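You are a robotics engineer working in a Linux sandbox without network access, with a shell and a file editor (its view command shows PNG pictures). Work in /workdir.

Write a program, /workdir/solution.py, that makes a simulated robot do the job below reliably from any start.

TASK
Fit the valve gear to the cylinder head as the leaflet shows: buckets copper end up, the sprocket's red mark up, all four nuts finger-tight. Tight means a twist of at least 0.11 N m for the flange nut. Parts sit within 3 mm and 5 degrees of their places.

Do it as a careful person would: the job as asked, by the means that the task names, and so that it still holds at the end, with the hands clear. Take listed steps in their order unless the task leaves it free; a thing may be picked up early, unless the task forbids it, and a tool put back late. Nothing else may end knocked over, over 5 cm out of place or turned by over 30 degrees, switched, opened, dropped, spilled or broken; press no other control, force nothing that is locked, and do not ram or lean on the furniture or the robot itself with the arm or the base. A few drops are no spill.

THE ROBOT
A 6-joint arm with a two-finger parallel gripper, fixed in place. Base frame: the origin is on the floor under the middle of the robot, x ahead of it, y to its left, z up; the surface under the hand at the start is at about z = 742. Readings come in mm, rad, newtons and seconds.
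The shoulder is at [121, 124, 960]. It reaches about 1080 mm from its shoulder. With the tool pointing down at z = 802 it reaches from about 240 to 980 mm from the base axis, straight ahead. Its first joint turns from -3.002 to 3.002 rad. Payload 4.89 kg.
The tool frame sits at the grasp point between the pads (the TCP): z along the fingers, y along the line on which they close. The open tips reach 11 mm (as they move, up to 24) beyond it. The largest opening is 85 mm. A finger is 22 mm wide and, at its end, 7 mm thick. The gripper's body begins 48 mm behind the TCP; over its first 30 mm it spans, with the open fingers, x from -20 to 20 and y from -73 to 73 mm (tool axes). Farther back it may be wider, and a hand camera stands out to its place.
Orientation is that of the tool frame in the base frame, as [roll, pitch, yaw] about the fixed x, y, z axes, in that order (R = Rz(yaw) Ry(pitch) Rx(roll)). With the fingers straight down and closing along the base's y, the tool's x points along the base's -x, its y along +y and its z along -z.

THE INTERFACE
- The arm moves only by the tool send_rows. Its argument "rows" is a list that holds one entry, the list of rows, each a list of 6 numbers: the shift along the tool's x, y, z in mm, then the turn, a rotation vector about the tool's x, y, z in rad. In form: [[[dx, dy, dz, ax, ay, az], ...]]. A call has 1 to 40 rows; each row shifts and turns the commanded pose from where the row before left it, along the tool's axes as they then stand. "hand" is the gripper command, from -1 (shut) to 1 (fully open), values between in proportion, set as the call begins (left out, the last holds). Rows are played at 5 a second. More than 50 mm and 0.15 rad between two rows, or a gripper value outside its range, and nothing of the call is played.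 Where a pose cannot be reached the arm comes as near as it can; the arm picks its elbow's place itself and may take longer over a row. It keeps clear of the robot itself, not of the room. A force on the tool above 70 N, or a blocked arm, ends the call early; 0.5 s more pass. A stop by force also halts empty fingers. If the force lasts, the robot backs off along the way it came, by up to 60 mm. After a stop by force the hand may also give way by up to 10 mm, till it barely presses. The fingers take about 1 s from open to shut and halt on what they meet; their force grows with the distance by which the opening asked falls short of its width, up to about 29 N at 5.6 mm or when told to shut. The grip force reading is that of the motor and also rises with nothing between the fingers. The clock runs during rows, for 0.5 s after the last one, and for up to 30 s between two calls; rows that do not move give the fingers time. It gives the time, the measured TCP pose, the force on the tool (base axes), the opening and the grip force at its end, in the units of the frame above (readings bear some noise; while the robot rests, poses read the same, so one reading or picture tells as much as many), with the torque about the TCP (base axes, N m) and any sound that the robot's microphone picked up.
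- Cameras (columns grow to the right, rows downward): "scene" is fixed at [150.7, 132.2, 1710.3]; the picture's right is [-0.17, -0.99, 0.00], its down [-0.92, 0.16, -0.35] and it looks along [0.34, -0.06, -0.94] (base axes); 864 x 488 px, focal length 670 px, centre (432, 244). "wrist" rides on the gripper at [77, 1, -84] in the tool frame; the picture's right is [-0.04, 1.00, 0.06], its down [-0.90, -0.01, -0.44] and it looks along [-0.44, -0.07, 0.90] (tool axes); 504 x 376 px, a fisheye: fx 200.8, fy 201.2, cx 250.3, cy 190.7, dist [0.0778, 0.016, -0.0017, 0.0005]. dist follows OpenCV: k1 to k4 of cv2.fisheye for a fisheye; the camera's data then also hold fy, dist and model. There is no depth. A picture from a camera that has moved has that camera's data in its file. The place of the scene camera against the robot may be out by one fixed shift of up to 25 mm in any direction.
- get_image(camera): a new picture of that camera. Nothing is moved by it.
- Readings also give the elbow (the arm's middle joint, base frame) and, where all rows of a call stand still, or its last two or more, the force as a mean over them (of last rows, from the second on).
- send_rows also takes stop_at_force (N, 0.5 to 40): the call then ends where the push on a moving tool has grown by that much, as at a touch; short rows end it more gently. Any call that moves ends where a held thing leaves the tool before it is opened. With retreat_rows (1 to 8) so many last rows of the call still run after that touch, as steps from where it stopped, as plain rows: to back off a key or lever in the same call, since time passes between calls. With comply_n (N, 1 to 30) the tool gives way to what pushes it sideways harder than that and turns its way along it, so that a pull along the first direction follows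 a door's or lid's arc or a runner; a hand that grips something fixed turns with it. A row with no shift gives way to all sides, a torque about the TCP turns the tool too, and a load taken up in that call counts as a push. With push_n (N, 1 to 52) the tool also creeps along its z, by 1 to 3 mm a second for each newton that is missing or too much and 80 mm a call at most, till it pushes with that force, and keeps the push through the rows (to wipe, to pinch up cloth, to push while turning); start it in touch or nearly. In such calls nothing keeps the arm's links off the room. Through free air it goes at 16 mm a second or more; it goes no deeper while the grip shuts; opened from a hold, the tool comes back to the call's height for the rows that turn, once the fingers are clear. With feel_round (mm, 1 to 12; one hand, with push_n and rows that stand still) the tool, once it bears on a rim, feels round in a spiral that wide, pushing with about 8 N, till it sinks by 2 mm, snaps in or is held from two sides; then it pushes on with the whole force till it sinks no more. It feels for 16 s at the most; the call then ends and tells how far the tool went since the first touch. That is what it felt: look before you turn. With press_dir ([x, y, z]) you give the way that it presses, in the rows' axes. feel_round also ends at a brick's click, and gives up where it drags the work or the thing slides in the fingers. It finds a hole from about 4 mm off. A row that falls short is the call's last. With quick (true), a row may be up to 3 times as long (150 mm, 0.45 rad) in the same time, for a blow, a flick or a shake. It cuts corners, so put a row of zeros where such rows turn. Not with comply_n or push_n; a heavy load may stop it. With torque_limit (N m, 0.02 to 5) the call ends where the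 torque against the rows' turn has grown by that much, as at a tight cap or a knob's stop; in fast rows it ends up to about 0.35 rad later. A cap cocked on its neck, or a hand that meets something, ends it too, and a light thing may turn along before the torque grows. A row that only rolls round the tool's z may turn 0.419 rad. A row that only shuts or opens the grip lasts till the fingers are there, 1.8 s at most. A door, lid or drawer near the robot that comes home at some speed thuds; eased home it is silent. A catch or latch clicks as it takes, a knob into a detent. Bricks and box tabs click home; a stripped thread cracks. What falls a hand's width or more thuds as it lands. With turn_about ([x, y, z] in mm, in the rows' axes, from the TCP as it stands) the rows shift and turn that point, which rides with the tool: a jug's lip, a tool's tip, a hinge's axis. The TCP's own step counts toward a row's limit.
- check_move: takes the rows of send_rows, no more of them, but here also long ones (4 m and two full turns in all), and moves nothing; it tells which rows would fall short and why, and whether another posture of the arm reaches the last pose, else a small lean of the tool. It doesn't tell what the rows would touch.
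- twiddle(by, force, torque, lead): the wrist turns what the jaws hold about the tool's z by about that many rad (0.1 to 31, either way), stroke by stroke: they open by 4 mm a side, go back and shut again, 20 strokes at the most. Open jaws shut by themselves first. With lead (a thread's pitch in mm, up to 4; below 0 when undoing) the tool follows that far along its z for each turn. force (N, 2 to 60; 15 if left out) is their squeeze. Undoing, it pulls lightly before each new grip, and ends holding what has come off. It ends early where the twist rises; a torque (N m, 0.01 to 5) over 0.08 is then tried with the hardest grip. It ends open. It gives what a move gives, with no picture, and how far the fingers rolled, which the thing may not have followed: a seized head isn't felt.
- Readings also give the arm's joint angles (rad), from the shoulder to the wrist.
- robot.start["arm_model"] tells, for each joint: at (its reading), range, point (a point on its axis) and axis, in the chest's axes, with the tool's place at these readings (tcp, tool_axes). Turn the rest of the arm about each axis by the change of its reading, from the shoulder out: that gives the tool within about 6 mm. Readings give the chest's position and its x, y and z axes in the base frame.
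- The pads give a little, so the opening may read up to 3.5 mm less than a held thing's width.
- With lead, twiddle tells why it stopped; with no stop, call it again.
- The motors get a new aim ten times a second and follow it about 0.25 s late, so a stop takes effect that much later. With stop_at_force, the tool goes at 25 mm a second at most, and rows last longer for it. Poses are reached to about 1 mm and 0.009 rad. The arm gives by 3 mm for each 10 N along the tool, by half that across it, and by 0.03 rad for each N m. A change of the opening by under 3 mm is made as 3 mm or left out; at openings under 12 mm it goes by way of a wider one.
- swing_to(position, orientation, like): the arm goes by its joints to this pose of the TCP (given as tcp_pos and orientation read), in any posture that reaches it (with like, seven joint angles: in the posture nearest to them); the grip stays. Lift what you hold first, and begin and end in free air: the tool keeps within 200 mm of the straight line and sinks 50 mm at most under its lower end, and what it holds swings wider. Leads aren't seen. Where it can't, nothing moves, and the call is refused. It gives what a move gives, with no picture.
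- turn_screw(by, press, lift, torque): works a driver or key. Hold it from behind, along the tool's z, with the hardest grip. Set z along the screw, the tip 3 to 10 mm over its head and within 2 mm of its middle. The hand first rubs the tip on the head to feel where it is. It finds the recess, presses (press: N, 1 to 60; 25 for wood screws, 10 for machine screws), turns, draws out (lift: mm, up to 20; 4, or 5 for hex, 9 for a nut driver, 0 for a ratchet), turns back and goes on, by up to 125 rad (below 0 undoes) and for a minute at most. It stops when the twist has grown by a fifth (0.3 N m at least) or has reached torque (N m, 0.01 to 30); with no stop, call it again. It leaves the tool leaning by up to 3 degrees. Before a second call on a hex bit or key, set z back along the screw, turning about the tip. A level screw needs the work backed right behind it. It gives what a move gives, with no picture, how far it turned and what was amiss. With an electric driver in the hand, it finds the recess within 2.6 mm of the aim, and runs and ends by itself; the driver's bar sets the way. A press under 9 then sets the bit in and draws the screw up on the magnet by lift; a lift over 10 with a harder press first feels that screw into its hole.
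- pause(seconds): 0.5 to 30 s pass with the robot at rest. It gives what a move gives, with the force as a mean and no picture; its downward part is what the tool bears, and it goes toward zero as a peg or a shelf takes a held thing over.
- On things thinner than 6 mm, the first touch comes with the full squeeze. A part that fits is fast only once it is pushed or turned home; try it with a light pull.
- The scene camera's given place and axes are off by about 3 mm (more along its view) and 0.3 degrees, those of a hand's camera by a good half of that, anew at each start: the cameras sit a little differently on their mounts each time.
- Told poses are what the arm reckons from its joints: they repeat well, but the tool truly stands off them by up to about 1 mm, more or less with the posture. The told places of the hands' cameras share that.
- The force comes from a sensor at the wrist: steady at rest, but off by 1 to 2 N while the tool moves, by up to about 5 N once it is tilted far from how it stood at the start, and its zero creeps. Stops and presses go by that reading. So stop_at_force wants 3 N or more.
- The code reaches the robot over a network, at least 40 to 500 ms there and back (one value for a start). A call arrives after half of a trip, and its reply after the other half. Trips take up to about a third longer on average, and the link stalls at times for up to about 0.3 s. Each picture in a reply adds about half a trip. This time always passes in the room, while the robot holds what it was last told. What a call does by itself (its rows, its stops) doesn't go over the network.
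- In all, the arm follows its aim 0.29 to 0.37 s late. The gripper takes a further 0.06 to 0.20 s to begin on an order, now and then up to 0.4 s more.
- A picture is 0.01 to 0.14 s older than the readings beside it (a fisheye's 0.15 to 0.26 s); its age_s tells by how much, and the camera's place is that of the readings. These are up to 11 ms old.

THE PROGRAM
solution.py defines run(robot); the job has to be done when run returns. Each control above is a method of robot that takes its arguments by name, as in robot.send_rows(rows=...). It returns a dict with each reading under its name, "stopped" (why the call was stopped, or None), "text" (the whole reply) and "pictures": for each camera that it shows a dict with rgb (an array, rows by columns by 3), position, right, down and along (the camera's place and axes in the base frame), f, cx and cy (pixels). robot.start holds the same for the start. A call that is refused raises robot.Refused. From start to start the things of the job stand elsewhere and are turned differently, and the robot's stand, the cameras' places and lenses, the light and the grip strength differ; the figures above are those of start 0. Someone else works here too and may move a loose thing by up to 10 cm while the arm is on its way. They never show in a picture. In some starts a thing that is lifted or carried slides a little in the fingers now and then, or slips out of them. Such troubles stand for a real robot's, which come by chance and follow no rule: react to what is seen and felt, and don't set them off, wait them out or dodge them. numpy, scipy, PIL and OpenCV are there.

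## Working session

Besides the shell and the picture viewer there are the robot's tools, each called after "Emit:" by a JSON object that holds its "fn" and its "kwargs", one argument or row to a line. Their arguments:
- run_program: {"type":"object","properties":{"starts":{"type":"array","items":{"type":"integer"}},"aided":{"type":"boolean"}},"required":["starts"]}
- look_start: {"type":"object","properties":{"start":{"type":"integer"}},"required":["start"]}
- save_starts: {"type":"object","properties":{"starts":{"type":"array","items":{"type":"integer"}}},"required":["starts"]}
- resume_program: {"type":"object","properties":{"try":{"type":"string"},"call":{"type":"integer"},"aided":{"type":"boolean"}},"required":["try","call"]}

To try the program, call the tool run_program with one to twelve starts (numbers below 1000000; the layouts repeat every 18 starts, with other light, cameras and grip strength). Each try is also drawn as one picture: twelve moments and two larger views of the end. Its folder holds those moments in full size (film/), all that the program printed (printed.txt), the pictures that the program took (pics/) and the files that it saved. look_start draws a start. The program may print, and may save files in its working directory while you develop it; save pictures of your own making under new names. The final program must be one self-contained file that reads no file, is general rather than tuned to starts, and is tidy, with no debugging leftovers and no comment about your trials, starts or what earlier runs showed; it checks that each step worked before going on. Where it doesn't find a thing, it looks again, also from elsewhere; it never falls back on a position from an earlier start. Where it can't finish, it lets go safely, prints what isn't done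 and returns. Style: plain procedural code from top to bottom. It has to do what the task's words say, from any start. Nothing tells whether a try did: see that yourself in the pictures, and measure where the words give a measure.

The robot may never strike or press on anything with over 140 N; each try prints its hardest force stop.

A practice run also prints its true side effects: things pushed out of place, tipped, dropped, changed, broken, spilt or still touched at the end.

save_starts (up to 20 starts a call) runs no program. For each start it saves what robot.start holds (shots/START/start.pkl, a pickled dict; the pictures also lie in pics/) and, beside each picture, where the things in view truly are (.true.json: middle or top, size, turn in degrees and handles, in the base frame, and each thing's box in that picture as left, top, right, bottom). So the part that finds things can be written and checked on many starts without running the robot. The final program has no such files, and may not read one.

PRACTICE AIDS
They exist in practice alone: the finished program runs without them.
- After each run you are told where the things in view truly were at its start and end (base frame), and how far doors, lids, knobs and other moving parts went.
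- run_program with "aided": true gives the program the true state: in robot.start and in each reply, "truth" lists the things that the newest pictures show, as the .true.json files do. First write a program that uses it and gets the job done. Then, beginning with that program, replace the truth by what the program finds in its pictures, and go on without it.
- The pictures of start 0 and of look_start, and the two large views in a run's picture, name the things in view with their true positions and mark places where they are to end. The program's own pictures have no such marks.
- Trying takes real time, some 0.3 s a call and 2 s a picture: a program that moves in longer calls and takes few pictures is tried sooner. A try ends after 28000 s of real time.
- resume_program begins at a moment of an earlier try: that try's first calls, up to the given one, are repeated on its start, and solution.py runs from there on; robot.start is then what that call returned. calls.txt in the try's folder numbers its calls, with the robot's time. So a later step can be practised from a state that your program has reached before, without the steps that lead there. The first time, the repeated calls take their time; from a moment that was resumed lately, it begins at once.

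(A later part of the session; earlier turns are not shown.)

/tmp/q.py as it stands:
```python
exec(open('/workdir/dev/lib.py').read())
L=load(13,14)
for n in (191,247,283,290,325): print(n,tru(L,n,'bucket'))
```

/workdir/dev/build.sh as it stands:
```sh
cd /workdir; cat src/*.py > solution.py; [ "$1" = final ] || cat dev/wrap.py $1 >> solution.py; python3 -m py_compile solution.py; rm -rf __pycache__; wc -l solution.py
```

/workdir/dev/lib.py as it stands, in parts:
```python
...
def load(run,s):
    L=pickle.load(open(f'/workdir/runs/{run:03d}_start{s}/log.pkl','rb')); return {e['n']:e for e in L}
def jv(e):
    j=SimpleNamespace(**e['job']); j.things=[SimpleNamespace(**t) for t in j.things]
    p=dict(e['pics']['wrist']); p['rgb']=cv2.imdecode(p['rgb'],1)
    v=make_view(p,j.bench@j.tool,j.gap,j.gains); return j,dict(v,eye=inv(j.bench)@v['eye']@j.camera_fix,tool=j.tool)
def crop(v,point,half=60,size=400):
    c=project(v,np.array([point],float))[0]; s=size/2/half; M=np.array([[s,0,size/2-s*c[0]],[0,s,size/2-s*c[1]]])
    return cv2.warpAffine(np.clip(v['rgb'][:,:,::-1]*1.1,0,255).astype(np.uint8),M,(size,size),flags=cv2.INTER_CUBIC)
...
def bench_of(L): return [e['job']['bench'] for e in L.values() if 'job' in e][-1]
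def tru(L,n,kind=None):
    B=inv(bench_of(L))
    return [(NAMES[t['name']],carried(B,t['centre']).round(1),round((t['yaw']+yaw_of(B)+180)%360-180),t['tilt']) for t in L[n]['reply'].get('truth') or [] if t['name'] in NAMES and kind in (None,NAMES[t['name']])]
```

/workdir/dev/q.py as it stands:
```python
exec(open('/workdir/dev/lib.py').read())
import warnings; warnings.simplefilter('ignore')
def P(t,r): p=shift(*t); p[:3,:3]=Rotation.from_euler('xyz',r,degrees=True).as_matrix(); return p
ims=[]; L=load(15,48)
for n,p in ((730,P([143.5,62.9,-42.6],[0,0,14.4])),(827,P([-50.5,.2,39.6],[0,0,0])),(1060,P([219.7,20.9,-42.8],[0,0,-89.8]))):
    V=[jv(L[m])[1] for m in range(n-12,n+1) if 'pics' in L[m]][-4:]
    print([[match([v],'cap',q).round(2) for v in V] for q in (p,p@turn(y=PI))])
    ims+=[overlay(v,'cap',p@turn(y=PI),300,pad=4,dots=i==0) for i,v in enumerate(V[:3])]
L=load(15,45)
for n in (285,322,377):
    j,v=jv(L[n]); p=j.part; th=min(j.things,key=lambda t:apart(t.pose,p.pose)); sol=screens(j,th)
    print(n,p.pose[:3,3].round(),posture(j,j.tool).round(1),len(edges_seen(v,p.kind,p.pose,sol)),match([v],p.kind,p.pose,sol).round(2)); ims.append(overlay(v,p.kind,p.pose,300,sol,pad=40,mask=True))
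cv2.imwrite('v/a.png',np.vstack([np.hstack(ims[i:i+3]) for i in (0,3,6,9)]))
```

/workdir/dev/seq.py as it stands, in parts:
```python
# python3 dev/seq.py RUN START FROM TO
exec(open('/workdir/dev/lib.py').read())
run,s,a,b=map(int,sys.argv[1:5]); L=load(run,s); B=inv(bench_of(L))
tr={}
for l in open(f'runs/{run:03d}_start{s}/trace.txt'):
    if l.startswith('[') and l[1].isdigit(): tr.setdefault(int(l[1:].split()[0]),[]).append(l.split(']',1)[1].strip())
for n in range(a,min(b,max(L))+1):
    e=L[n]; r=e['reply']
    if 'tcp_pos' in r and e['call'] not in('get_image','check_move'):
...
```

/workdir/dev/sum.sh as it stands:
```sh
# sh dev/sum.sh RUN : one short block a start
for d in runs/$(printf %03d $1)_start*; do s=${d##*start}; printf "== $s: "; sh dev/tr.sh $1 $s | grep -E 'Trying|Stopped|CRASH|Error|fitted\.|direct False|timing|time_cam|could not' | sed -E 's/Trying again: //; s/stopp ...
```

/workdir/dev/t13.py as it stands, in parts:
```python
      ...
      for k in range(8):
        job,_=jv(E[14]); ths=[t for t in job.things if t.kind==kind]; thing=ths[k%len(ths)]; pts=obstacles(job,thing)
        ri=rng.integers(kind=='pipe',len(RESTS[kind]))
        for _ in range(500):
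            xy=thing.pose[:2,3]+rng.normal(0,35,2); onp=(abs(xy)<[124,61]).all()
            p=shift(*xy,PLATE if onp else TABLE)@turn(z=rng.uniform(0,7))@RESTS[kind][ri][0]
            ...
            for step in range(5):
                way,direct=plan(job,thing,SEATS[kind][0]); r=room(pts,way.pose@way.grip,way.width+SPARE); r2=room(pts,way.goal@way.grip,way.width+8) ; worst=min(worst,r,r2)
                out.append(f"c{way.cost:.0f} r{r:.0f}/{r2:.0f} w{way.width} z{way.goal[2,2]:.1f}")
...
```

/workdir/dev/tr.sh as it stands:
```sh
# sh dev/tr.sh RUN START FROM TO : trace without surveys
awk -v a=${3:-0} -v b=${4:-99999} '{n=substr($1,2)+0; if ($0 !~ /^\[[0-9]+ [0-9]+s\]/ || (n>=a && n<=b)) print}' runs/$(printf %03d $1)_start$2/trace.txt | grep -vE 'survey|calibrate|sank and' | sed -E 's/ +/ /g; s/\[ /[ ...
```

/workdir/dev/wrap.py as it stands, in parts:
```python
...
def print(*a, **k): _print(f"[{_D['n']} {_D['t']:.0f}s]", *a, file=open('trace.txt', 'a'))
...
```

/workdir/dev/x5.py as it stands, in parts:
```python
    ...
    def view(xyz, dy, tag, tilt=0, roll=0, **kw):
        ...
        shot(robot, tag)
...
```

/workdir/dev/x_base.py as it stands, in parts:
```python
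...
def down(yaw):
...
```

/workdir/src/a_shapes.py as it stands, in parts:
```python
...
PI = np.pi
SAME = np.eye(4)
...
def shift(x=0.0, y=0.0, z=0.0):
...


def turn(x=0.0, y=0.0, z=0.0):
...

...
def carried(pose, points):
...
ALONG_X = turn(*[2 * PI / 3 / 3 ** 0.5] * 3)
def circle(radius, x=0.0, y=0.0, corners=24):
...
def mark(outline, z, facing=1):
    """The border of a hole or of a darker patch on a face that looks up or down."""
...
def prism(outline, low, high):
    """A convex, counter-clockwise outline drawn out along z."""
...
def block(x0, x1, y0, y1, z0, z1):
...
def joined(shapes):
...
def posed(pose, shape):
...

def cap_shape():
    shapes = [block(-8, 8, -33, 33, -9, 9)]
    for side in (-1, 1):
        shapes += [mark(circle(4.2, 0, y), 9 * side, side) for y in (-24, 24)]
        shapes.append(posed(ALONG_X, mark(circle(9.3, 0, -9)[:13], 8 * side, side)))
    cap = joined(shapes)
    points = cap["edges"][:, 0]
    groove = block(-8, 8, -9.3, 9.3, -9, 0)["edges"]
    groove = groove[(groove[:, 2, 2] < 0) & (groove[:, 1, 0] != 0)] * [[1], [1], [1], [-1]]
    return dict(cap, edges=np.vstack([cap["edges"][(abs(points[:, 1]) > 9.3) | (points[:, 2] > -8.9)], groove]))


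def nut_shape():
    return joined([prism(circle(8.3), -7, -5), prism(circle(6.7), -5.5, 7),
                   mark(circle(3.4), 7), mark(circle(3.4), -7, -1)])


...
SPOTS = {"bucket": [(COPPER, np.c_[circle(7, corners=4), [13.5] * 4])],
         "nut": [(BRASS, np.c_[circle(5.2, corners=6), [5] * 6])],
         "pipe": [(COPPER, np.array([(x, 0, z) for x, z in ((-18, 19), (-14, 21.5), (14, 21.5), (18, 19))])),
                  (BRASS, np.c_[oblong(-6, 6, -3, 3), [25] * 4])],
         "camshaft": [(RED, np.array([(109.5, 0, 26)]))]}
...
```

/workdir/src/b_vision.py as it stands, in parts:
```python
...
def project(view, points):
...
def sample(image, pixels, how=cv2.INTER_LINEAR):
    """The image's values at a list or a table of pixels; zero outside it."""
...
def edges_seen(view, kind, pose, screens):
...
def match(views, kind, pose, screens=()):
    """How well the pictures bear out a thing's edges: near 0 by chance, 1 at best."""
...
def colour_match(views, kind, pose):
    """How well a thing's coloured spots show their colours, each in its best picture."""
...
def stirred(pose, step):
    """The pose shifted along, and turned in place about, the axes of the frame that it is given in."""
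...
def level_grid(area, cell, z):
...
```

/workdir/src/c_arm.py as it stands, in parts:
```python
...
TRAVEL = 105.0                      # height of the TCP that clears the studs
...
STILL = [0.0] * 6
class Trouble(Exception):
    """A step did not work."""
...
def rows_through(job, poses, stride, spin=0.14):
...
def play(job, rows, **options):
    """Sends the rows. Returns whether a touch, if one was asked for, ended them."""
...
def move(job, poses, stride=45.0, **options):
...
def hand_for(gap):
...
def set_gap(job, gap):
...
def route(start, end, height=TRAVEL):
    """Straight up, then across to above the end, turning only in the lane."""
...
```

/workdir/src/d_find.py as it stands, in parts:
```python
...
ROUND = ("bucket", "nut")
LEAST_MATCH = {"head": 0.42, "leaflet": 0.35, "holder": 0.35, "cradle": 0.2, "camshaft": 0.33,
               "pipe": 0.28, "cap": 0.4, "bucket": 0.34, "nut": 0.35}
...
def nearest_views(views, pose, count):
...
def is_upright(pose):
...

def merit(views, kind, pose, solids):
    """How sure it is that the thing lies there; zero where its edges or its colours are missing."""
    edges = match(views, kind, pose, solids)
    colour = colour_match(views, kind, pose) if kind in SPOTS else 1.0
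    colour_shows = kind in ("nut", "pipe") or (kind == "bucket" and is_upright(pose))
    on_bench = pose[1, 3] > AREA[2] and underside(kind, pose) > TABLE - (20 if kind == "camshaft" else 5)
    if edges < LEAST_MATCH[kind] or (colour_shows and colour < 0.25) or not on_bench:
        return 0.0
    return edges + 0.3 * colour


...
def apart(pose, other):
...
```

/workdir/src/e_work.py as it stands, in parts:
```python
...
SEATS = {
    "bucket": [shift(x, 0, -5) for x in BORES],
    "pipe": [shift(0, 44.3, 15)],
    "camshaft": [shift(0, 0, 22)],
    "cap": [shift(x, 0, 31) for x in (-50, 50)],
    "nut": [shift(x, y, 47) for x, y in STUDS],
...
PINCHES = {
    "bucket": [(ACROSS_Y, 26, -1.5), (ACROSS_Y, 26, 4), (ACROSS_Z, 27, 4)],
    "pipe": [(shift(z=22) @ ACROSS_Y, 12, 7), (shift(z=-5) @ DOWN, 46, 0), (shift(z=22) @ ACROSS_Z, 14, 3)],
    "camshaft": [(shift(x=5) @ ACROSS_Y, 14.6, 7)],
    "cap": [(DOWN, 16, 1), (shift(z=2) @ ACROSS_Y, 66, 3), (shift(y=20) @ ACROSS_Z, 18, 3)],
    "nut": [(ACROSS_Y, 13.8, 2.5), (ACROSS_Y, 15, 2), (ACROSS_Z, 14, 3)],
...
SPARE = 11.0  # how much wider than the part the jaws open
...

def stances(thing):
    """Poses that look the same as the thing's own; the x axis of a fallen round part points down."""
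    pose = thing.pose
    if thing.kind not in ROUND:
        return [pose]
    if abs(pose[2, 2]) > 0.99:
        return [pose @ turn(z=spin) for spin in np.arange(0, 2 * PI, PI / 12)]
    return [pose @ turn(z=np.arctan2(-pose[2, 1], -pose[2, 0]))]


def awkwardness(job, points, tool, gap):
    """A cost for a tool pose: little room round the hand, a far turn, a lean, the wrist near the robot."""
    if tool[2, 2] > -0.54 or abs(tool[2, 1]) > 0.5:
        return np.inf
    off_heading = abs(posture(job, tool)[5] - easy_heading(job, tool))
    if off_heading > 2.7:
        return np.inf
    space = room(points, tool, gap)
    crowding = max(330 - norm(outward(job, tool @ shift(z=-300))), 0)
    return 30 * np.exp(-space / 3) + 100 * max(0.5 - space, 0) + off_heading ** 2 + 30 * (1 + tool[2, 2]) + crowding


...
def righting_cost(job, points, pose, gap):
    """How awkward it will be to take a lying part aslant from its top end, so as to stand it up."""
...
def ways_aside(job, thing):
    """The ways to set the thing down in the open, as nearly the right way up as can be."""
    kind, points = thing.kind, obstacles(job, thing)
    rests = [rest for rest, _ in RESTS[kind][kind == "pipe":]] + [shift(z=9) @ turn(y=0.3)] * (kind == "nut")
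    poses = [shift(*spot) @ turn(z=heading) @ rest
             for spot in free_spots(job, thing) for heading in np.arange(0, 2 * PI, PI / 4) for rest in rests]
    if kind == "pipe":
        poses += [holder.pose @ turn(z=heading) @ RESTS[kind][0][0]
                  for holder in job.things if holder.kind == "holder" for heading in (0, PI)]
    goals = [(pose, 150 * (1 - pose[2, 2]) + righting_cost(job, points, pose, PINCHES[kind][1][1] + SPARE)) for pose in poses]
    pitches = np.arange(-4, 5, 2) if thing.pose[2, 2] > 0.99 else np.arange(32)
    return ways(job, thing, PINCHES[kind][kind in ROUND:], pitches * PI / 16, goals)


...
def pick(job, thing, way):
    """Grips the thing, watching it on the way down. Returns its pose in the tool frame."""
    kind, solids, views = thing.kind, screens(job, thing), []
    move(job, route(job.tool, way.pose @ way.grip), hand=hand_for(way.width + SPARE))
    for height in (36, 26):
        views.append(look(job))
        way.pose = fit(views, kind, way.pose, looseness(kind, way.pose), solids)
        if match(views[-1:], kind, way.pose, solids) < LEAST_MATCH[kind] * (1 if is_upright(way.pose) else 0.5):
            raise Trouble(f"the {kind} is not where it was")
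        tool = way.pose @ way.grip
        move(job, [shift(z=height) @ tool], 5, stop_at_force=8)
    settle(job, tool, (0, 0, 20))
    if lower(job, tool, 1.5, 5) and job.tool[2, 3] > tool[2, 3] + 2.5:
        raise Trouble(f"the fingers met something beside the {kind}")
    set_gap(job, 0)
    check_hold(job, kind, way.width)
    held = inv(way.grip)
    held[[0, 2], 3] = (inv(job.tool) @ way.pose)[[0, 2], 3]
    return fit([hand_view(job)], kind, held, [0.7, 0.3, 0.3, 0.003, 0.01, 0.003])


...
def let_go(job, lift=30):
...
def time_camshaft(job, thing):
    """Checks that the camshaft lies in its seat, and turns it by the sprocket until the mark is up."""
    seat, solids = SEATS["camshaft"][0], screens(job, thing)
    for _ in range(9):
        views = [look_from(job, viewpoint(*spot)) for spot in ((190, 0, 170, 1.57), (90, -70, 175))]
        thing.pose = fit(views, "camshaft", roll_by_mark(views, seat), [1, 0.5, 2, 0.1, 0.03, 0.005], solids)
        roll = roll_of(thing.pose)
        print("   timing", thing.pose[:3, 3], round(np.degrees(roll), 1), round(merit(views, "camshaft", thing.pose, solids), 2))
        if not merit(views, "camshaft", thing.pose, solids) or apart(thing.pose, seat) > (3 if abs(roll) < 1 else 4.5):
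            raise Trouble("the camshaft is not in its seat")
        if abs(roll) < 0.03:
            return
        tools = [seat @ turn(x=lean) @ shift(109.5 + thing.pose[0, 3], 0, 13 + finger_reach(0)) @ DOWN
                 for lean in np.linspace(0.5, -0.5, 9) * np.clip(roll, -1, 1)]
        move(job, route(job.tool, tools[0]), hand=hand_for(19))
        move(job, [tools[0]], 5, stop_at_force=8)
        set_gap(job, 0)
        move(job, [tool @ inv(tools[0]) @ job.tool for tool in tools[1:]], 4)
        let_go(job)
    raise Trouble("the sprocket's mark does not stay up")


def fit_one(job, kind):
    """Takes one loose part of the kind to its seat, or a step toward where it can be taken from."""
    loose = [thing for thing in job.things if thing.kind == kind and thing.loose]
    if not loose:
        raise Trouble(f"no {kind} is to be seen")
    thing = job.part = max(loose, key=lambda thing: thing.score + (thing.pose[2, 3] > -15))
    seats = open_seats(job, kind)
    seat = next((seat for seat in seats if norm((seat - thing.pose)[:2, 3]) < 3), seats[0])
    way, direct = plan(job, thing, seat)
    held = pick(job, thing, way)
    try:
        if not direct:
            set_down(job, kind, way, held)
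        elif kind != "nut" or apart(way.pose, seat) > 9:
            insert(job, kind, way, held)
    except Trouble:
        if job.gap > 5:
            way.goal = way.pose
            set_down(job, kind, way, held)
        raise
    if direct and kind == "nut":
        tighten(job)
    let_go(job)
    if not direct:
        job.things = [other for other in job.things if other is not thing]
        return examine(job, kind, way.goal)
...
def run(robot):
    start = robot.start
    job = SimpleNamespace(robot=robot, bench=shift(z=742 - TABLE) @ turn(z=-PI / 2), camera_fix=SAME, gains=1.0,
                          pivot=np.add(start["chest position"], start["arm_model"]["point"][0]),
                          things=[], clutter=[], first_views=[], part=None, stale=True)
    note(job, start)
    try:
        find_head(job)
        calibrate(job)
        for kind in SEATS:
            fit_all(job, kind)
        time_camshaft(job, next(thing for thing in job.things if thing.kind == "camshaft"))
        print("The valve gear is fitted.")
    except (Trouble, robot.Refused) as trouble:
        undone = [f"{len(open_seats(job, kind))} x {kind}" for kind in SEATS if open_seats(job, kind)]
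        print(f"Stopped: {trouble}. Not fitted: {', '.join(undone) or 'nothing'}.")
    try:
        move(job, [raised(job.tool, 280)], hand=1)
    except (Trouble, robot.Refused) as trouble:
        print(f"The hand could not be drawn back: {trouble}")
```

View /workdir/v/a.png

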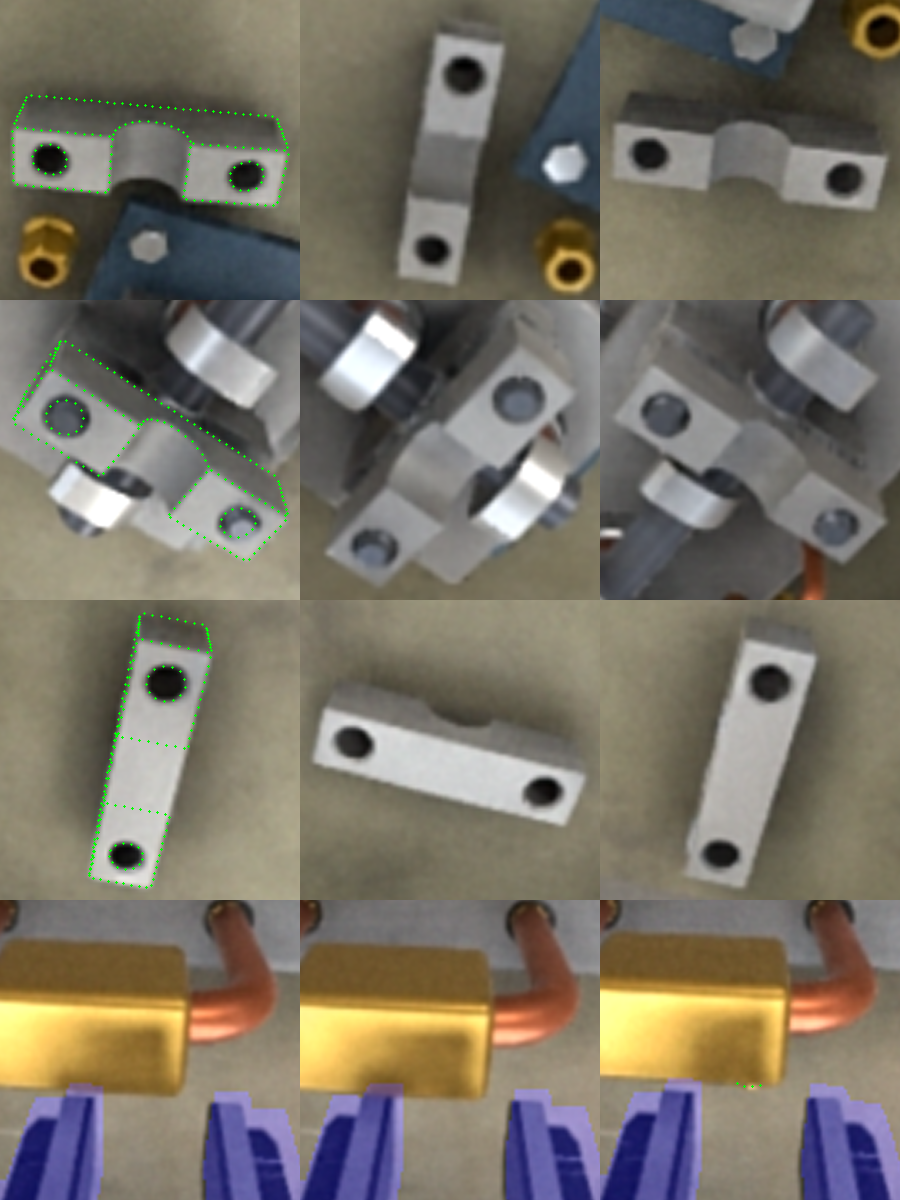

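```bash
cd /workdir && python3 - <<'EOF'
p='src/a_shapes.py'; s=open(p).read()
old=s[s.index('def cap_shape'):s.index('def nut_shape')]
new='''def cap_shape():
    cap = joined([block(-8, 8, -33, 33, -9, 9)]
                 + [mark(circle(4.2, 0, y), 9 * side, side) for y in (-24, 24) for side in (-1, 1)])
    points = cap["edges"][:, 0]
    arcs = posed(ALONG_X, prism(circle(9.3, 0, -9), -8, 8))["edges"]
    lips = block(-8, 8, -9.3, 9.3, -9, 0)["edges"]
    groove = np.vstack([arcs[(abs(arcs[:, 2, 0]) > 0.9) & (arcs[:, 0, 2] > -9)],
                        lips[(lips[:, 2, 2] < 0) & (lips[:, 1, 0] != 0)]]) * [[1], [1], [1], [-1]]
    return {"edges": np.vstack([cap["edges"][(abs(points[:, 1]) > 9.3) | (points[:, 2] > -8.9)], groove]),
            "solids": [block(-8, 8, y0, y1, z0, 9)["solids"][0] for y0, y1, z0 in ((-33, -9, -9), (-33, 33, 0), (9, 33, -9))]}


'''
open(p,'w').write(s.replace(old,new))
p='src/d_find.py'; s=open(p).read()
s=s.replace('''def merit(views''','''def smooth_back(views, pose):
    """How evenly lit a cap's upper face is between its holes: not so where the groove lies on top."""
    spots = carried(pose, level_grid((-3, 4, -15, 16), 3, 9))
    shades = [np.ptp(np.log(sample(view["rgb"], project(view, spots)).sum((1, 2)) + 1)) for view in views]
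    return np.clip(1.7 - 8 * np.median(shades), 0, 1)


def merit(views''')
s=s.replace('''    colour = colour_match(views, kind, pose) if kind in SPOTS else 1.0
''','''    colour = colour_match(views, kind, pose) if kind in SPOTS else 0.7
    if kind == "cap" and is_upright(pose):
        colour = smooth_back(views, pose)
''')
open(p,'w').write(s)
p='src/e_work.py'; s=open(p).read()
s=s.replace('''        if match(views[-1:], kind, way.pose, solids) < LEAST_MATCH[kind] * (1 if is_upright(way.pose) else 0.5):
''','''        in_sight = len(edges_seen(views[-1], kind, way.pose, solids)) > 30
        if in_sight and match(views[-1:], kind, way.pose, solids) < LEAST_MATCH[kind] * (1 if is_upright(way.pose) else 0.5):
''')
s=s.replace("        if job.gap > 5:\n            way.goal","        if abs(job.gap - way.width) < 4:\n            way.goal")
s=s.replace('''    goals = [(pose, 150 * (1 - pose[2, 2]) + righting_cost(job, points, pose, PINCHES[kind][1][1] + SPARE)) for pose in poses]
''','''    # The more often the part was set down already, the more a step toward upright is worth.
    worth = 150 + 70 * job.detours
    goals = [(pose, worth * (min(thing.pose[2, 2] + 1, 1) - pose[2, 2]) + righting_cost(job, points, pose, PINCHES[kind][1][1] + SPARE))
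             for pose in poses]
''')
s=s.replace('''    let_go(job)
    if not direct:
''','''    let_go(job)
    job.detours = 0 if direct else job.detours + 1
    if not direct:
''')
s=s.replace("part=None, stale=True","part=None, detours=0, stale=True")
s=s.replace('''    thing = job.part = max(loose, key=lambda thing: thing.score + (thing.pose[2, 3] > -15))
''','''    # A part that lies on the head is in the way and comes first, then those that stand upright.
    thing = job.part = max(loose, key=lambda thing: 4 * (thing.pose[2, 3] > -15) + thing.pose[2, 2] + thing.score)
''')
open(p,'w').write(s)
p='dev/t13.py'; s=open(p).read()
s=s.replace("thing=ths[k%len(ths)]; pts","thing=ths[k%len(ths)]\n        for kk in list(SEATS)[:list(SEATS).index(kind)]:\n            for t,st in zip([t for t in job.things if t.kind==kk],SEATS[kk]): t.pose=st\n        pts").replace("                way,direct=plan","                job.detours=step; way,direct=plan")
open(p,'w').write(s)
p='dev/q.py'; s=open(p).read()
s=s.replace("for q in (p,p@turn(y=PI))])","for q in (p,p@turn(y=PI))],smooth_back(V,p),[merit(V,'cap',q,()).round(2) for q in (p,p@turn(y=PI))])")
open(p,'w').write(s)
EOF
python3 dev/q.py | sed 's/array//g;s/np.float64//g' | head -3; (python3 dev/t13.py 2 > /tmp/o0 2>&1 & python3 dev/t13.py 3 > /tmp/o1 2>&1; wait); cat /tmp/o0 /tmp/o1 | sed "s/np.//g;s/[()']//g" | cut -c1-420
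```

```text
[[(0.58), (0.83), (0.61), (0.82)], [(0.68), (0.81), (0.7), (0.81)]] 0.0 [(0.72), (0.97)]
[[(0.48), (0.5), (0.5), (0.49)], [(0.57), (0.54), (0.57), (0.56)]] 0.0 [(0.5), (0.78)]
[[(0.83), (0.74), (0.8), (0.74)], [(0.74), (0.52), (0.71), (0.51)]] 1.0 [(1.09), (0.84)]
12 cap 2 [256. 136. -43.] [-0.  0. -1.] c150 r20/20 w16 z-1.0 > c220 r20/20 w16 z-1.0 > c290 r20/20 w16 z-1.0 > c360 r20/20 w16 z-1.0 > c430 r20/20 w16 z-1.0 6s
[bucket, 0, True_, 1, 5, bucket, 1, True_, 2, 3, bucket, 1, True_, 3, 3, bucket, 2, True_, 3, 12, bucket, 2, True_, 4, 1, cap, 0, True_, 1, 7, cap, 0, True_, 2, 3, cap, 1, True_, 2, 4, cap, 1, True_, 3, 1, cap, 2, False, 5, 1, cap, 2, True_, 3, 5, cap, 2, True_, 4, 3, nut, 0, True_, 1, 9, nut, 1, True_, 2, 2, nut, 1, True_, 3, 6, nut, 2, True_, 3, 6, nut, 2, True_, 4, 1, pipe, 1, True_, 2, 17, pipe, 1, True_, 3, 7]
16 cap 2 [222.  -7. -43.] [-0.  0. -1.] c150 r17/20 w16 z-1.0 > c220 r20/20 w16 z-1.0 > c290 r20/20 w16 z-1.0 > c360 r20/20 w16 z-1.0 > c430 r20/20 w16 z-1.0 8s
2 cap 2 [  7. 119. -43.] [ 0. -0. -1.] c151 r20/20 w16 z-1.0 > c220 r20/20 w16 z-1.0 > c290 r20/20 w16 z-1.0 > c360 r20/20 w16 z-1.0 > c430 r20/20 w16 z-1.0 7s
[bucket, 0, True_, 1, 10, bucket, 1, True_, 2, 3, bucket, 1, True_, 3, 1, bucket, 2, True_, 3, 9, bucket, 2, True_, 4, 1, cap, 0, True_, 1, 4, cap, 0, True_, 2, 2, cap, 1, True_, 2, 5, cap, 1, True_, 3, 7, cap, 2, False, 5, 2, cap, 2, True_, 3, 1, cap, 2, True_, 4, 3, nut, 0, True_, 1, 9, nut, 0, True_, 2, 1, nut, 1, True_, 2, 3, nut, 1, True_, 3, 3, nut, 2, True_, 3, 8, pipe, 1, True_, 2, 13, pipe, 1, True_, 3, 11]
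```

```bash
cd /workdir && python3 - <<'EOF'
p='src/e_work.py'; s=open(p).read()
old=s[s.index('def stances'):s.index('def awkwardness')]
new='''def stances(thing):
    """Poses that look the same as the thing's own; the x axis of a fallen round part points down."""
    pose, is_round = thing.pose, thing.kind in ROUND
    if abs(pose[2, 2]) > 0.99 and thing.kind != "camshaft":
        return [pose @ turn(z=spin) for spin in np.arange(0, 2 * PI, PI / 12 if is_round else PI)]
    return [pose @ turn(z=is_round * np.arctan2(-pose[2, 1], -pose[2, 0]))]


'''
open(p,'w').write(s.replace(old,new))
EOF
cat > dev/x6.py <<'EOF'

# practice only: lets parts fall on purpose
_rng = np.random.default_rng(); _insert = insert; _left = {'bucket': 1, 'pipe': 1, 'cap': int(_rng.random() < .5), 'nut': 2, 'camshaft': int(_rng.random() < .5)}
def insert(job, kind, way, held):
    if _left[kind] and apart(way.goal, SAME) < 110:
        _left[kind] -= 1
        R = route(job.tool, way.goal @ inv(held), TRAVEL + 35 * (kind == "pipe"))
        rows = rows_through(job, R, 25); n = len(rows_through(job, R[:1], 25))
        play(job, rows[:_rng.integers(n + 1, len(rows) + 1)] + [STILL])
        if kind != 'camshaft' and job.tool[1, 3] < 60: move(job, [stirred(job.tool, [0, 0, 0, *_rng.uniform(-.35, .35, 2), 0])], 20)
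        job.robot.send_rows(rows=[[STILL]], hand=hand_for(job.gap + 25)); set_gap(job, 0)
        raise Trouble(f'TEST DROP {kind} {job.tool[:2, 3].round()}')
    return _insert(job, kind, way, held)
EOF
sh dev/build.sh dev/x6.py
```

```text
1305 solution.py
```

Emit:
{"fn": "run_program", "kwargs": {
  "starts": [36,37,42,44,49,53],
  "aided": true
}}

```text
start 36: the program ran to its end; ended at 3762 s after 1459 calls; force stops 0; side effects: none; picture: runs/016_start36/film.png
truly, at the start (base frame, mm): tappet bucket middle [509.0, 284.0, 762.0], turned -87.0 degrees; tappet bucket middle [339.0, 176.0, 762.0], turned 149.0 degrees; tappet bucket middle [642.0, 319.0, 762.0], turned 133.0 degrees; tappet bucket middle [405.0, 224.0, 762.0], turned -165.0 degrees; camshaft middle [260.0, 168.0, 767.0], turned -79.0 degrees; bearing cap middle [342.0, -166.0, 757.0], turned 178.0 degrees; bearing cap middle [533.0, -149.0, 757.0], turned -120.0 degrees; oil pipe middle [337.0, 257.0, 781.0], turned -84.0 degrees; flange nut middle [464.0, -211.0, 755.0], turned -178.0 degrees; flange nut middle [382.0, 32.0, 755.0], turned 95.0 degrees; flange nut middle [519.0, -83.0, 755.0], turned 90.0 degrees; flange nut middle [360.0, -50.0, 755.0], turned 104.0 degrees; scrap tray middle [497.0, -323.0, 763.0], turned -48.0 degrees; filter cover middle [366.0, -365.0, 783.0], turned -105.0 degrees; filter leaflet middle [757.0, -412.0, 881.0], turned -85.0 degrees; sealing collar middle [393.0, -443.0, 753.0], turned -144.0 degrees
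truly, at the end (base frame, mm): tappet bucket middle [508.0, -7.0, 796.0], turned -28.0 degrees; tappet bucket middle [493.0, 142.0, 796.0], turned 63.0 degrees; tappet bucket middle [504.0, 42.0, 796.0], turned 28.0 degrees; tappet bucket middle [499.0, 92.0, 796.0], turned 88.0 degrees; camshaft middle [502.0, 55.0, 822.0], turned -84.0 degrees; bearing cap middle [506.0, 18.0, 831.0], turned -85.0 degrees; bearing cap middle [496.0, 117.0, 831.0], turned -84.0 degrees; oil pipe middle [545.0, 72.0, 815.0], turned 96.0 degrees; flange nut middle [482.0, 15.0, 847.0], turned -89.0 degrees; flange nut middle [520.0, 119.0, 847.0], turned -79.0 degrees; flange nut middle [472.0, 115.0, 847.0], turned -171.0 degrees; flange nut middle [381.0, 151.0, 756.0], turned -118.0 degrees; valve gear leaflet middle [787.0, 52.0, 881.0], turned -92.0 degrees

start 37: the program ran to its end; ended at 3427 s after 1478 calls; force stops 0; side effects: cam nut0 on the floor; picture: runs/016_start37/film.png
truly, at the start (base frame, mm): tappet bucket middle [573.0, -349.0, 751.0], turned -143.0 degrees; tappet bucket middle [335.0, -184.0, 751.0], turned 130.0 degrees; tappet bucket middle [655.0, -289.0, 751.0], turned 137.0 degrees; tappet bucket middle [593.0, -218.0, 751.0], turned -132.0 degrees; camshaft middle [341.0, -291.0, 772.0], turned -136.0 degrees; bearing cap middle [209.0, -469.0, 746.0], turned 27.0 degrees; bearing cap middle [308.0, -656.0, 746.0], turned -43.0 degrees; oil pipe middle [485.0, -165.0, 770.0], turned -136.0 degrees; flange nut middle [341.0, -374.0, 744.0], turned 170.0 degrees; flange nut middle [305.0, -558.0, 744.0], turned -131.0 degrees; flange nut middle [181.0, -393.0, 744.0], turned -137.0 degrees; flange nut middle [473.0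, -502.0, 744.0], turned -151.0 degrees; valve gear leaflet middle [646.0, -552.0, 870.0], turned -132.0 degrees
truly, at the end (base frame, mm): tappet bucket middle [457.0, -394.0, 785.0], turned -158.0 degrees; tappet bucket middle [421.0, -429.0, 785.0], turned 55.0 degrees; tappet bucket middle [493.0, -359.0, 785.0], turned 32.0 degrees; tappet bucket middle [385.0, -464.0, 785.0], turned -14.0 degrees; camshaft middle [431.0, -420.0, 811.0], turned -136.0 degrees; bearing cap middle [403.0, -447.0, 820.0], turned 44.0 degrees; bearing cap middle [475.0, -376.0, 820.0], turned 44.0 degrees; oil pipe middle [469.0, -443.0, 804.0], turned -136.0 degrees; flange nut middle [458.0, -360.0, 836.0], turned -79.0 degrees; flange nut middle [492.0, -394.0, 836.0], turned -85.0 degrees; flange nut middle [429.0, -449.0, 797.0], turned 35.0 degrees; valve gear leaflet middle [646.0, -552.0, 870.0], turned -132.0 degrees; scrap tray middle [173.0, -622.0, 752.0], turned -130.0 degrees

start 42: the program ran to its end; ended at 804 s after 464 calls; force stops 0; side effects: none; picture: runs/016_start42/film.png
truly, at the start (base frame, mm): tappet bucket middle [78.0, 602.0, 744.0], turned -82.0 degrees; tappet bucket middle [144.0, 412.0, 744.0], turned 90.0 degrees; tappet bucket middle [162.0, 668.0, 744.0], turned -119.0 degrees; tappet bucket middle [64.0, 555.0, 744.0], turned 76.0 degrees; camshaft middle [137.0, 348.0, 764.0], turned -42.0 degrees; bearing cap middle [258.0, 229.0, 739.0], turned 37.0 degrees; bearing cap middle [383.0, 212.0, 739.0], turned -104.0 degrees; oil pipe middle [1.0, 483.0, 763.0], turned -42.0 degrees; flange nut middle [259.0, 146.0, 737.0], turned -78.0 degrees; flange nut middle [234.0, 359.0, 737.0], turned 56.0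 degrees; flange nut middle [350.0, 519.0, 737.0], turned 81.0 degrees; flange nut middle [403.0, 352.0, 737.0], turned -36.0 degrees; large yellow gear middle [-32.0, 663.0, 737.0], turned -56.0 degrees; pillar nut middle [26.0, 739.0, 737.0], turned -3.0 degrees; chain sprocket middle [-78.0, 719.0, 738.0], turned -5.0 degrees; large red gear middle [-128.0, 589.0, 737.0], turned -2.0 degrees
truly, at the end (base frame, mm): tappet bucket middle [231.0, 472.0, 778.0], turned -29.0 degrees; tappet bucket middle [269.0, 438.0, 778.0], turned 168.0 degrees; tappet bucket middle [149.0, 885.0, 743.0], turned -76.0 degrees; camshaft middle [137.0, 348.0, 764.0], turned -42.0 degrees; bearing cap middle [258.0, 229.0, 739.0], turned 37.0 degrees; bearing cap middle [383.0, 212.0, 739.0], turned -104.0 degrees; flange nut middle [259.0, 146.0, 737.0], turned -78.0 degrees; flange nut middle [234.0, 359.0, 737.0], turned 56.0 degrees; flange nut middle [350.0, 519.0, 737.0], turned 81.0 degrees; flange nut middle [403.0, 352.0, 737.0], turned -36.0 degrees; gearbox leaflet middle [0.0, 1062.0, 863.0], turned -37.0 degrees; pillar nut middle [26.0, 739.0, 737.0], turned -3.0 degrees; pillar nut middle [-40.0, 797.0, 737.0], turned -53.0 degrees; chain sprocket middle [-78.0, 719.0, 738.0], turned -5.0 degrees; large yellow gear middle [-32.0, 663.0, 737.0], turned -56.0 degrees

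start 44: the program ran to its end; ended at 941 s after 469 calls; force stops 0; side effects: none; picture: runs/016_start44/film.png
truly, at the start (base frame, mm): tappet bucket middle [481.0, -308.0, 761.0], turned 110.0 degrees; tappet bucket middle [359.0, -381.0, 761.0], turned -173.0 degrees; tappet bucket middle [627.0, -275.0, 761.0], turned 31.0 degrees; tappet bucket middle [568.0, -368.0, 761.0], turned -82.0 degrees; camshaft middle [299.0, -338.0, 781.0], turned -130.0 degrees; bearing cap middle [107.0, -591.0, 756.0], turned -106.0 degrees; bearing cap middle [238.0, -546.0, 756.0], turned -136.0 degrees; oil pipe middle [430.0, -198.0, 780.0], turned -130.0 degrees; flange nut middle [253.0, -484.0, 754.0], turned -19.0 degrees; flange nut middle [120.0, -508.0, 754.0], turned -126.0 degrees; flange nut middle [274.0, -676.0, 754.0], turned -133.0 degrees; flange nut middle [403.0, -588.0, 754.0], turned -100.0 degrees; filter cover middle [7.0, -729.0, 782.0], turned -113.0 degrees
truly, at the end (base frame, mm): tappet bucket middle [458.0, -391.0, 795.0], turned 60.0 degrees; tappet bucket middle [268.0, -422.0, 760.0], turned -20.0 degrees; tappet bucket middle [426.0, -429.0, 795.0], turned -59.0 degrees; tappet bucket middle [393.0, -467.0, 795.0], turned -164.0 degrees; camshaft middle [299.0, -337.0, 781.0], turned -130.0 degrees; bearing cap middle [107.0, -591.0, 756.0], turned -106.0 degrees; bearing cap middle [238.0, -546.0, 756.0], turned -136.0 degrees; oil pipe middle [430.0, -198.0, 780.0], turned -130.0 degrees; flange nut middle [253.0, -484.0, 754.0], turned -19.0 degrees; flange nut middle [120.0, -508.0, 754.0], turned -126.0 degrees; flange nut middle [274.0, -676.0, 754.0], turned -133.0 degrees; flange nut middle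 [403.0, -588.0, 754.0], turned -100.0 degrees

start 49: the program ran to its end; ended at 1007 s after 480 calls; force stops 0; side effects: cam pipe on the floor; picture: runs/016_start49/film.png
truly, at the start (base frame, mm): tappet bucket middle [574.0, -297.0, 746.0], turned -60.0 degrees; tappet bucket middle [483.0, -174.0, 746.0], turned 161.0 degrees; tappet bucket middle [554.0, -350.0, 746.0], turned 67.0 degrees; tappet bucket middle [437.0, -201.0, 746.0], turned -153.0 degrees; camshaft middle [314.0, -246.0, 767.0], turned -134.0 degrees; bearing cap middle [262.0, -434.0, 742.0], turned -76.0 degrees; bearing cap middle [347.0, -300.0, 742.0], turned 138.0 degrees; oil pipe middle [453.0, -114.0, 766.0], turned -134.0 degrees; flange nut middle [185.0, -432.0, 740.0], turned -86.0 degrees; flange nut middle [250.0, -394.0, 740.0], turned 150.0 degrees; flange nut middle [202.0, -390.0, 740.0], turned 154.0 degrees; flange nut middle [295.0, -605.0, 740.0], turned -59.0 degrees; filter cover middle [36.0, -621.0, 768.0], turned -139.0 degrees; scrap tray middle [178.0, -654.0, 748.0], turned -177.0 degrees; sealing collar middle [-93.0, -693.0, 737.0], turned -176.0 degrees
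truly, at the end (base frame, mm): tappet bucket middle [399.0, -381.0, 780.0], turned -177.0 degrees; tappet bucket middle [365.0, -417.0, 780.0], turned 172.0 degrees; tappet bucket middle [468.0, -308.0, 780.0], turned -55.0 degrees; tappet bucket middle [433.0, -344.0, 780.0], turned 116.0 degrees; camshaft middle [314.0, -246.0, 767.0], turned -134.0 degrees; bearing cap middle [262.0, -434.0, 742.0], turned -76.0 degrees; bearing cap middle [347.0, -300.0, 742.0], turned 138.0 degrees; oil pipe middle [339.0, 19.0, 22.0], turned -1.0 degrees; flange nut middle [185.0, -432.0, 740.0], turned -86.0 degrees; flange nut middle [250.0, -394.0, 740.0], turned 150.0 degrees; flange nut middle [202.0, -390.0, 740.0], turned 154.0 degrees; flange nut middle [295.0, -605.0, 740.0], turned -59.0 degrees; valve gear leaflet middle [562.0, -592.0, 865.0], turned -125.0 degrees

start 53: the program ran to its end; ended at 1417 s after 831 calls; force stops 0; side effects: none; picture: runs/016_start53/film.png
truly, at the start (base frame, mm): tappet bucket middle [522.0, -190.0, 763.0], turned -129.0 degrees; tappet bucket middle [509.0, -299.0, 763.0], turned -109.0 degrees; tappet bucket middle [629.0, -242.0, 763.0], turned -161.0 degrees; tappet bucket middle [653.0, -295.0, 763.0], turned 63.0 degrees; camshaft middle [338.0, -327.0, 783.0], turned -132.0 degrees; bearing cap middle [296.0, -582.0, 758.0], turned 36.0 degrees; bearing cap middle [215.0, -516.0, 758.0], turned -156.0 degrees; oil pipe middle [473.0, -191.0, 782.0], turned -132.0 degrees; flange nut middle [512.0, -523.0, 756.0], turned -37.0 degrees; flange nut middle [222.0, -615.0, 756.0], turned -96.0 degrees; flange nut middle [443.0, -604.0, 756.0], turned -60.0 degrees; flange nut middle [388.0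, -633.0, 756.0], turned -97.0 degrees; large yellow gear middle [579.0, -131.0, 756.0], turned -105.0 degrees; large red gear middle [602.0, -53.0, 756.0], turned -119.0 degrees; pillar nut middle [734.0, -208.0, 756.0], turned -131.0 degrees; chain sprocket middle [730.0, -109.0, 757.0], turned -173.0 degrees
truly, at the end (base frame, mm): tappet bucket middle [494.0, -384.0, 797.0], turned 82.0 degrees; camshaft middle [437.0, -448.0, 823.0], turned -132.0 degrees; bearing cap middle [478.0, -402.0, 832.0], turned 48.0 degrees; bearing cap middle [411.0, -478.0, 832.0], turned -131.0 degrees; oil pipe middle [477.0, -470.0, 816.0], turned -132.0 degrees; flange nut middle [222.0, -615.0, 756.0], turned -96.0 degrees; flange nut middle [443.0, -604.0, 756.0], turned -60.0 degrees; flange nut middle [388.0, -633.0, 756.0], turned -97.0 degrees; valve gear leaflet middle [636.0, -616.0, 882.0], turned -137.0 degrees
```

```bash
cd /workdir; sh dev/sum.sh 16 1100
```

```text
== 36: [51] TEST DROP bucket [-87 3] [172] plan bucket 32 w 26 room 8.6 [200] plan bucket 17 w 26 room 16.6 [262] TEST DROP pipe [-152 -96] [307] plan pipe 33 w 46 room 20.0 [382] TEST DROP camshaft [-7 -21] [447] roll 48.6 0.75 [457] roll -0.6 0.75 [457] true 0 [470] TEST DROP cap [115 -111] [530] plan cap 37 w 66 room 4.4 [587] TEST DROP nut [135 -47] [657] TEST DROP nut [46 -104] [812] plan nut 16 w 15 room 3.2 [935] no nut is to be seen [979] no nut is to be seen [1042] plan nut 74 w 15 room 20.0 [1176] no nut is to be seen [1220] no nut is to be seen [1282] no nut is to be seen [1332] no nut is to be seen [1394] no nut is to be seen [1456] no nut is to be seen [1458] Stopped: a nut could not be fitted Not fitted: 1 x nut. 

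== 37: [48] TEST DROP bucket [-222 -26] [97] bucket is not where it was [212] plan bucket 26 w 26 room 17.5 [240] plan bucket 13 w 26 room 20.0 [308] TEST DROP pipe [-187 -129] [365] plan pipe 153 w 14 room 10.1 [394] plan pipe 35 w 46 room 20.0 [438] pipe does not go in [471] plan pipe 36 w 46 room 20.0 [530] pipe does not go in [581] plan pipe 36 w 46 room 20.0 [658] roll -0.6 0.67 [658] true 0 [716] TEST DROP nut [-12 -53] [787] TEST DROP nut [-20 -1] [955] plan nut 959 w 14 room -5.6 [958] hand met something [1106] no nut is to be seen [1175] plan nut 911 w 14 room -5.3 [1178] hand met something [1253] plan nut 877 w 14 room -5.2 [1258] hand met something [1321] plan nut 873 w 14 room -5.1 [1323] nut is not where it was [1398] plan nut 914 w 14 room -5.4 [1401] hand met something [1475] no nut is to be seen [1477] Stopped: a nut could not be fitted Not fitted: 2 x nut. 

== 42: [51] TEST DROP bucket [-75 0] [167] plan bucket 216 w 27 room 0.7 [170] hand met something [214] no bucket is to be seen [284] no bucket is to be seen [359] plan bucket 189 w 27 room 3.1 [362] hand met something [409] plan bucket 196 w 27 room 4.1 [412] hand met something [458] plan bucket 172 w 27 room 3.7 [461] hand met something [463] Stopped: a bucket could not be fitted Not fitted: 1 x bucket, 1 x pipe, 1 x camshaft, 2 x cap, 4 x nut. 

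== 44: [48] TEST DROP bucket [-28 -67] [180] plan bucket 164 w 27 room 4.3 [189] fingers met something beside bucket [222] plan bucket 169 w 27 room 2.2 [229] fingers met something beside bucket [280] plan bucket 173 w 27 room 1.6 [287] fingers met something beside bucket [338] plan bucket 171 w 27 room 1.8 [346] fingers met something beside bucket [397] plan bucket 175 w 27 room 1.3 [407] fingers met something beside bucket [458] plan bucket 174 w 27 room 1.6 [466] fingers met something beside bucket [468] Stopped: a bucket could not be fitted Not fitted: 1 x bucket, 1 x pipe, 1 x camshaft, 2 x cap, 4 x nut. 

== 49: [48] TEST DROP bucket [-83 -6] [154] plan bucket 164 w 27 room 5.8 [181] plan bucket 21 w 26 room 15.5 [245] TEST DROP pipe [-124 -71] [277] no pipe is to be seen [327] no pipe is to be seen [377] no pipe is to be seen [427] no pipe is to be seen [477] no pipe is to be seen [479] Stopped: a pipe could not be fitted Not fitted: 1 x pipe, 1 x camshaft, 2 x cap, 4 x nut. 

== 53: [52] TEST DROP bucket [-191 -77] [186] TEST DROP pipe [-27 19] [243] plan pipe 153 w 14 room 13.7 [276] plan pipe 37 w 46 room 20.0 [351] roll -1.2 0.8 [351] true 0 [367] TEST DROP cap [102 -69] [419] plan cap 158 w 66 room 20.0 [452] plan cap 42 w 66 room 20.0 [522] TEST DROP nut [2 27] [580] plan nut 666 w 15 room -4.7 [586] fingers met something beside nut [638] plan nut 684 w 15 room -4.8 [647] fingers met something beside nut [699] plan nut 653 w 15 room -4.6 [709] fingers met something beside nut [761] plan nut 649 w 15 room -4.6 [767] fingers met something beside nut [819] plan nut 683 w 15 room -4.8 [828] fingers met something beside nut [830] Stopped: a nut could not be fitted Not fitted: 4 x nut. 
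```

```bash
cd /workdir; cat > dev/q.py <<'EOF'
exec(open('/workdir/dev/lib.py').read())
import warnings; warnings.simplefilter('ignore')
rows=[]
for s,n0,n1,kind,P in ((36,1177,1220,'nut',(381,151,756)),(37,1240,1256,'nut',(429,-449,797)),(42,150,170,'bucket',(149,885,743)),(44,205,229,'bucket',(268,-422,760)),(53,565,586,'nut',None)):
    L=load(16,s); B=inv(bench_of(L)); T=[t for n in range(n0,n1) for t in tru(L,n,kind)]
    p=carried(B,P) if P else np.zeros(3); t=min(T,key=lambda t:norm(t[1]-p)); print(s,p.round(),t)
    V=nearest_views([jv(L[n])[1] for n in range(n0,n1) if 'pics' in L[n]],shift(*t[1]),5)
    rows.append(np.hstack([crop(v,t[1],70 if s!=42 else 130,270) for v in V]+[np.zeros((270,270,3),np.uint8)]*(5-len(V))))
cv2.imwrite('v/a.png',np.vstack(rows))
EOF
python3 dev/q.py | sed 's/array//g;s/np.float64//g'; sh dev/tr.sh 16 42 150 171 | cut -c1-170; python3 dev/seq.py 16 42 168 171 | cut -c1-120; sh dev/tr.sh 16 44 205 229;  python3 dev/seq.py 16 44 228 229 | cut -c1-120
```

```text
36 [ -95. -111.  -44.] ('nut', ([ -94.8, -111.3,  -43.7]), -34, 99)
37 [33. 20.  8.] ('nut', ([33.3, 20.1,  7.9]), 171, 98)
42 [-361.  254.  -39.] ('bucket', ([-361.1,  253.6,  -38.8]), -34, 90)
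44 [  71. -125.  -38.] ('bucket', ([  71.2, -124.9,  -38.3]), 110, 90)
53 [0. 0. 0.] ('nut', ([ 1.4, 13. ,  8. ]), 145, 0)
[155] pick bucket at [-50.7 -102.1 -39] held [-0.5 -0.11 26.23] gap 25.9
[157] held_now bucket d [-0.01 -0.19 0.34] turn [0 0.3 -0]
[165] press bucket True 0.9
[167] plan bucket direct False cost 216 w 27 take [-348.4 245.2 -26.1 0.4 0.7 1] give [-258 8 -22.1 0.6 0.6 0.8] room 0.7
[170] Trying again: the hand met something
168 send 18 [-348.2  245.5  122.6] lean [-587  395] F [1.7 3.4 0.9] g 38.2 bucket [-74.8  -0.3  -3.4] -5 0
170 send 25 [-348.   244.2   40. ] lean [-585  401] F [2.3 3.8 1. ] g 38.2 bucket [-361.1  253.6  -38.8] -34 90
      Trying again: the hand met something
171 send 1 [-348.   244.2   40. ] lean [-586  400] F [2.3 3.6 1.2] g 46.1 bucket [-361.1  253.6  -38.8] -34 90
[221] examine bucket [70.2 -124.3 -39.1] [98.6 69.2 117.9] -> [70.7 -124.6 -39] [-114.2 81.3 -95.1] 0.72
[221] examine TRUE [71.2 -124.9 -38.3] 90
[222] plan bucket direct False cost 169 w 27 take [69.3 -117 -20.5 -0.4 -0.1 0.3] give [-275.4 25.4 -20.5 -0.3 -0.3 0.8] room 2.2
[229] Trying again: the fingers met something beside the bucket
228 send 1 [  70.2 -121.1    6.3] lean [  88 -375] F [-0.9 -0.5  0.9] g 38.4 bucket [  71.2 -124.9  -38.3] 110 90
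229 send 18 [  70.5 -120.3    5.7] lean [  86 -375] F [-0.9 -0.1  1. ] g 38.4 bucket [  71.2 -124.9  -38.3] 110 90
      Trying again: the fingers met something beside the bucket
```

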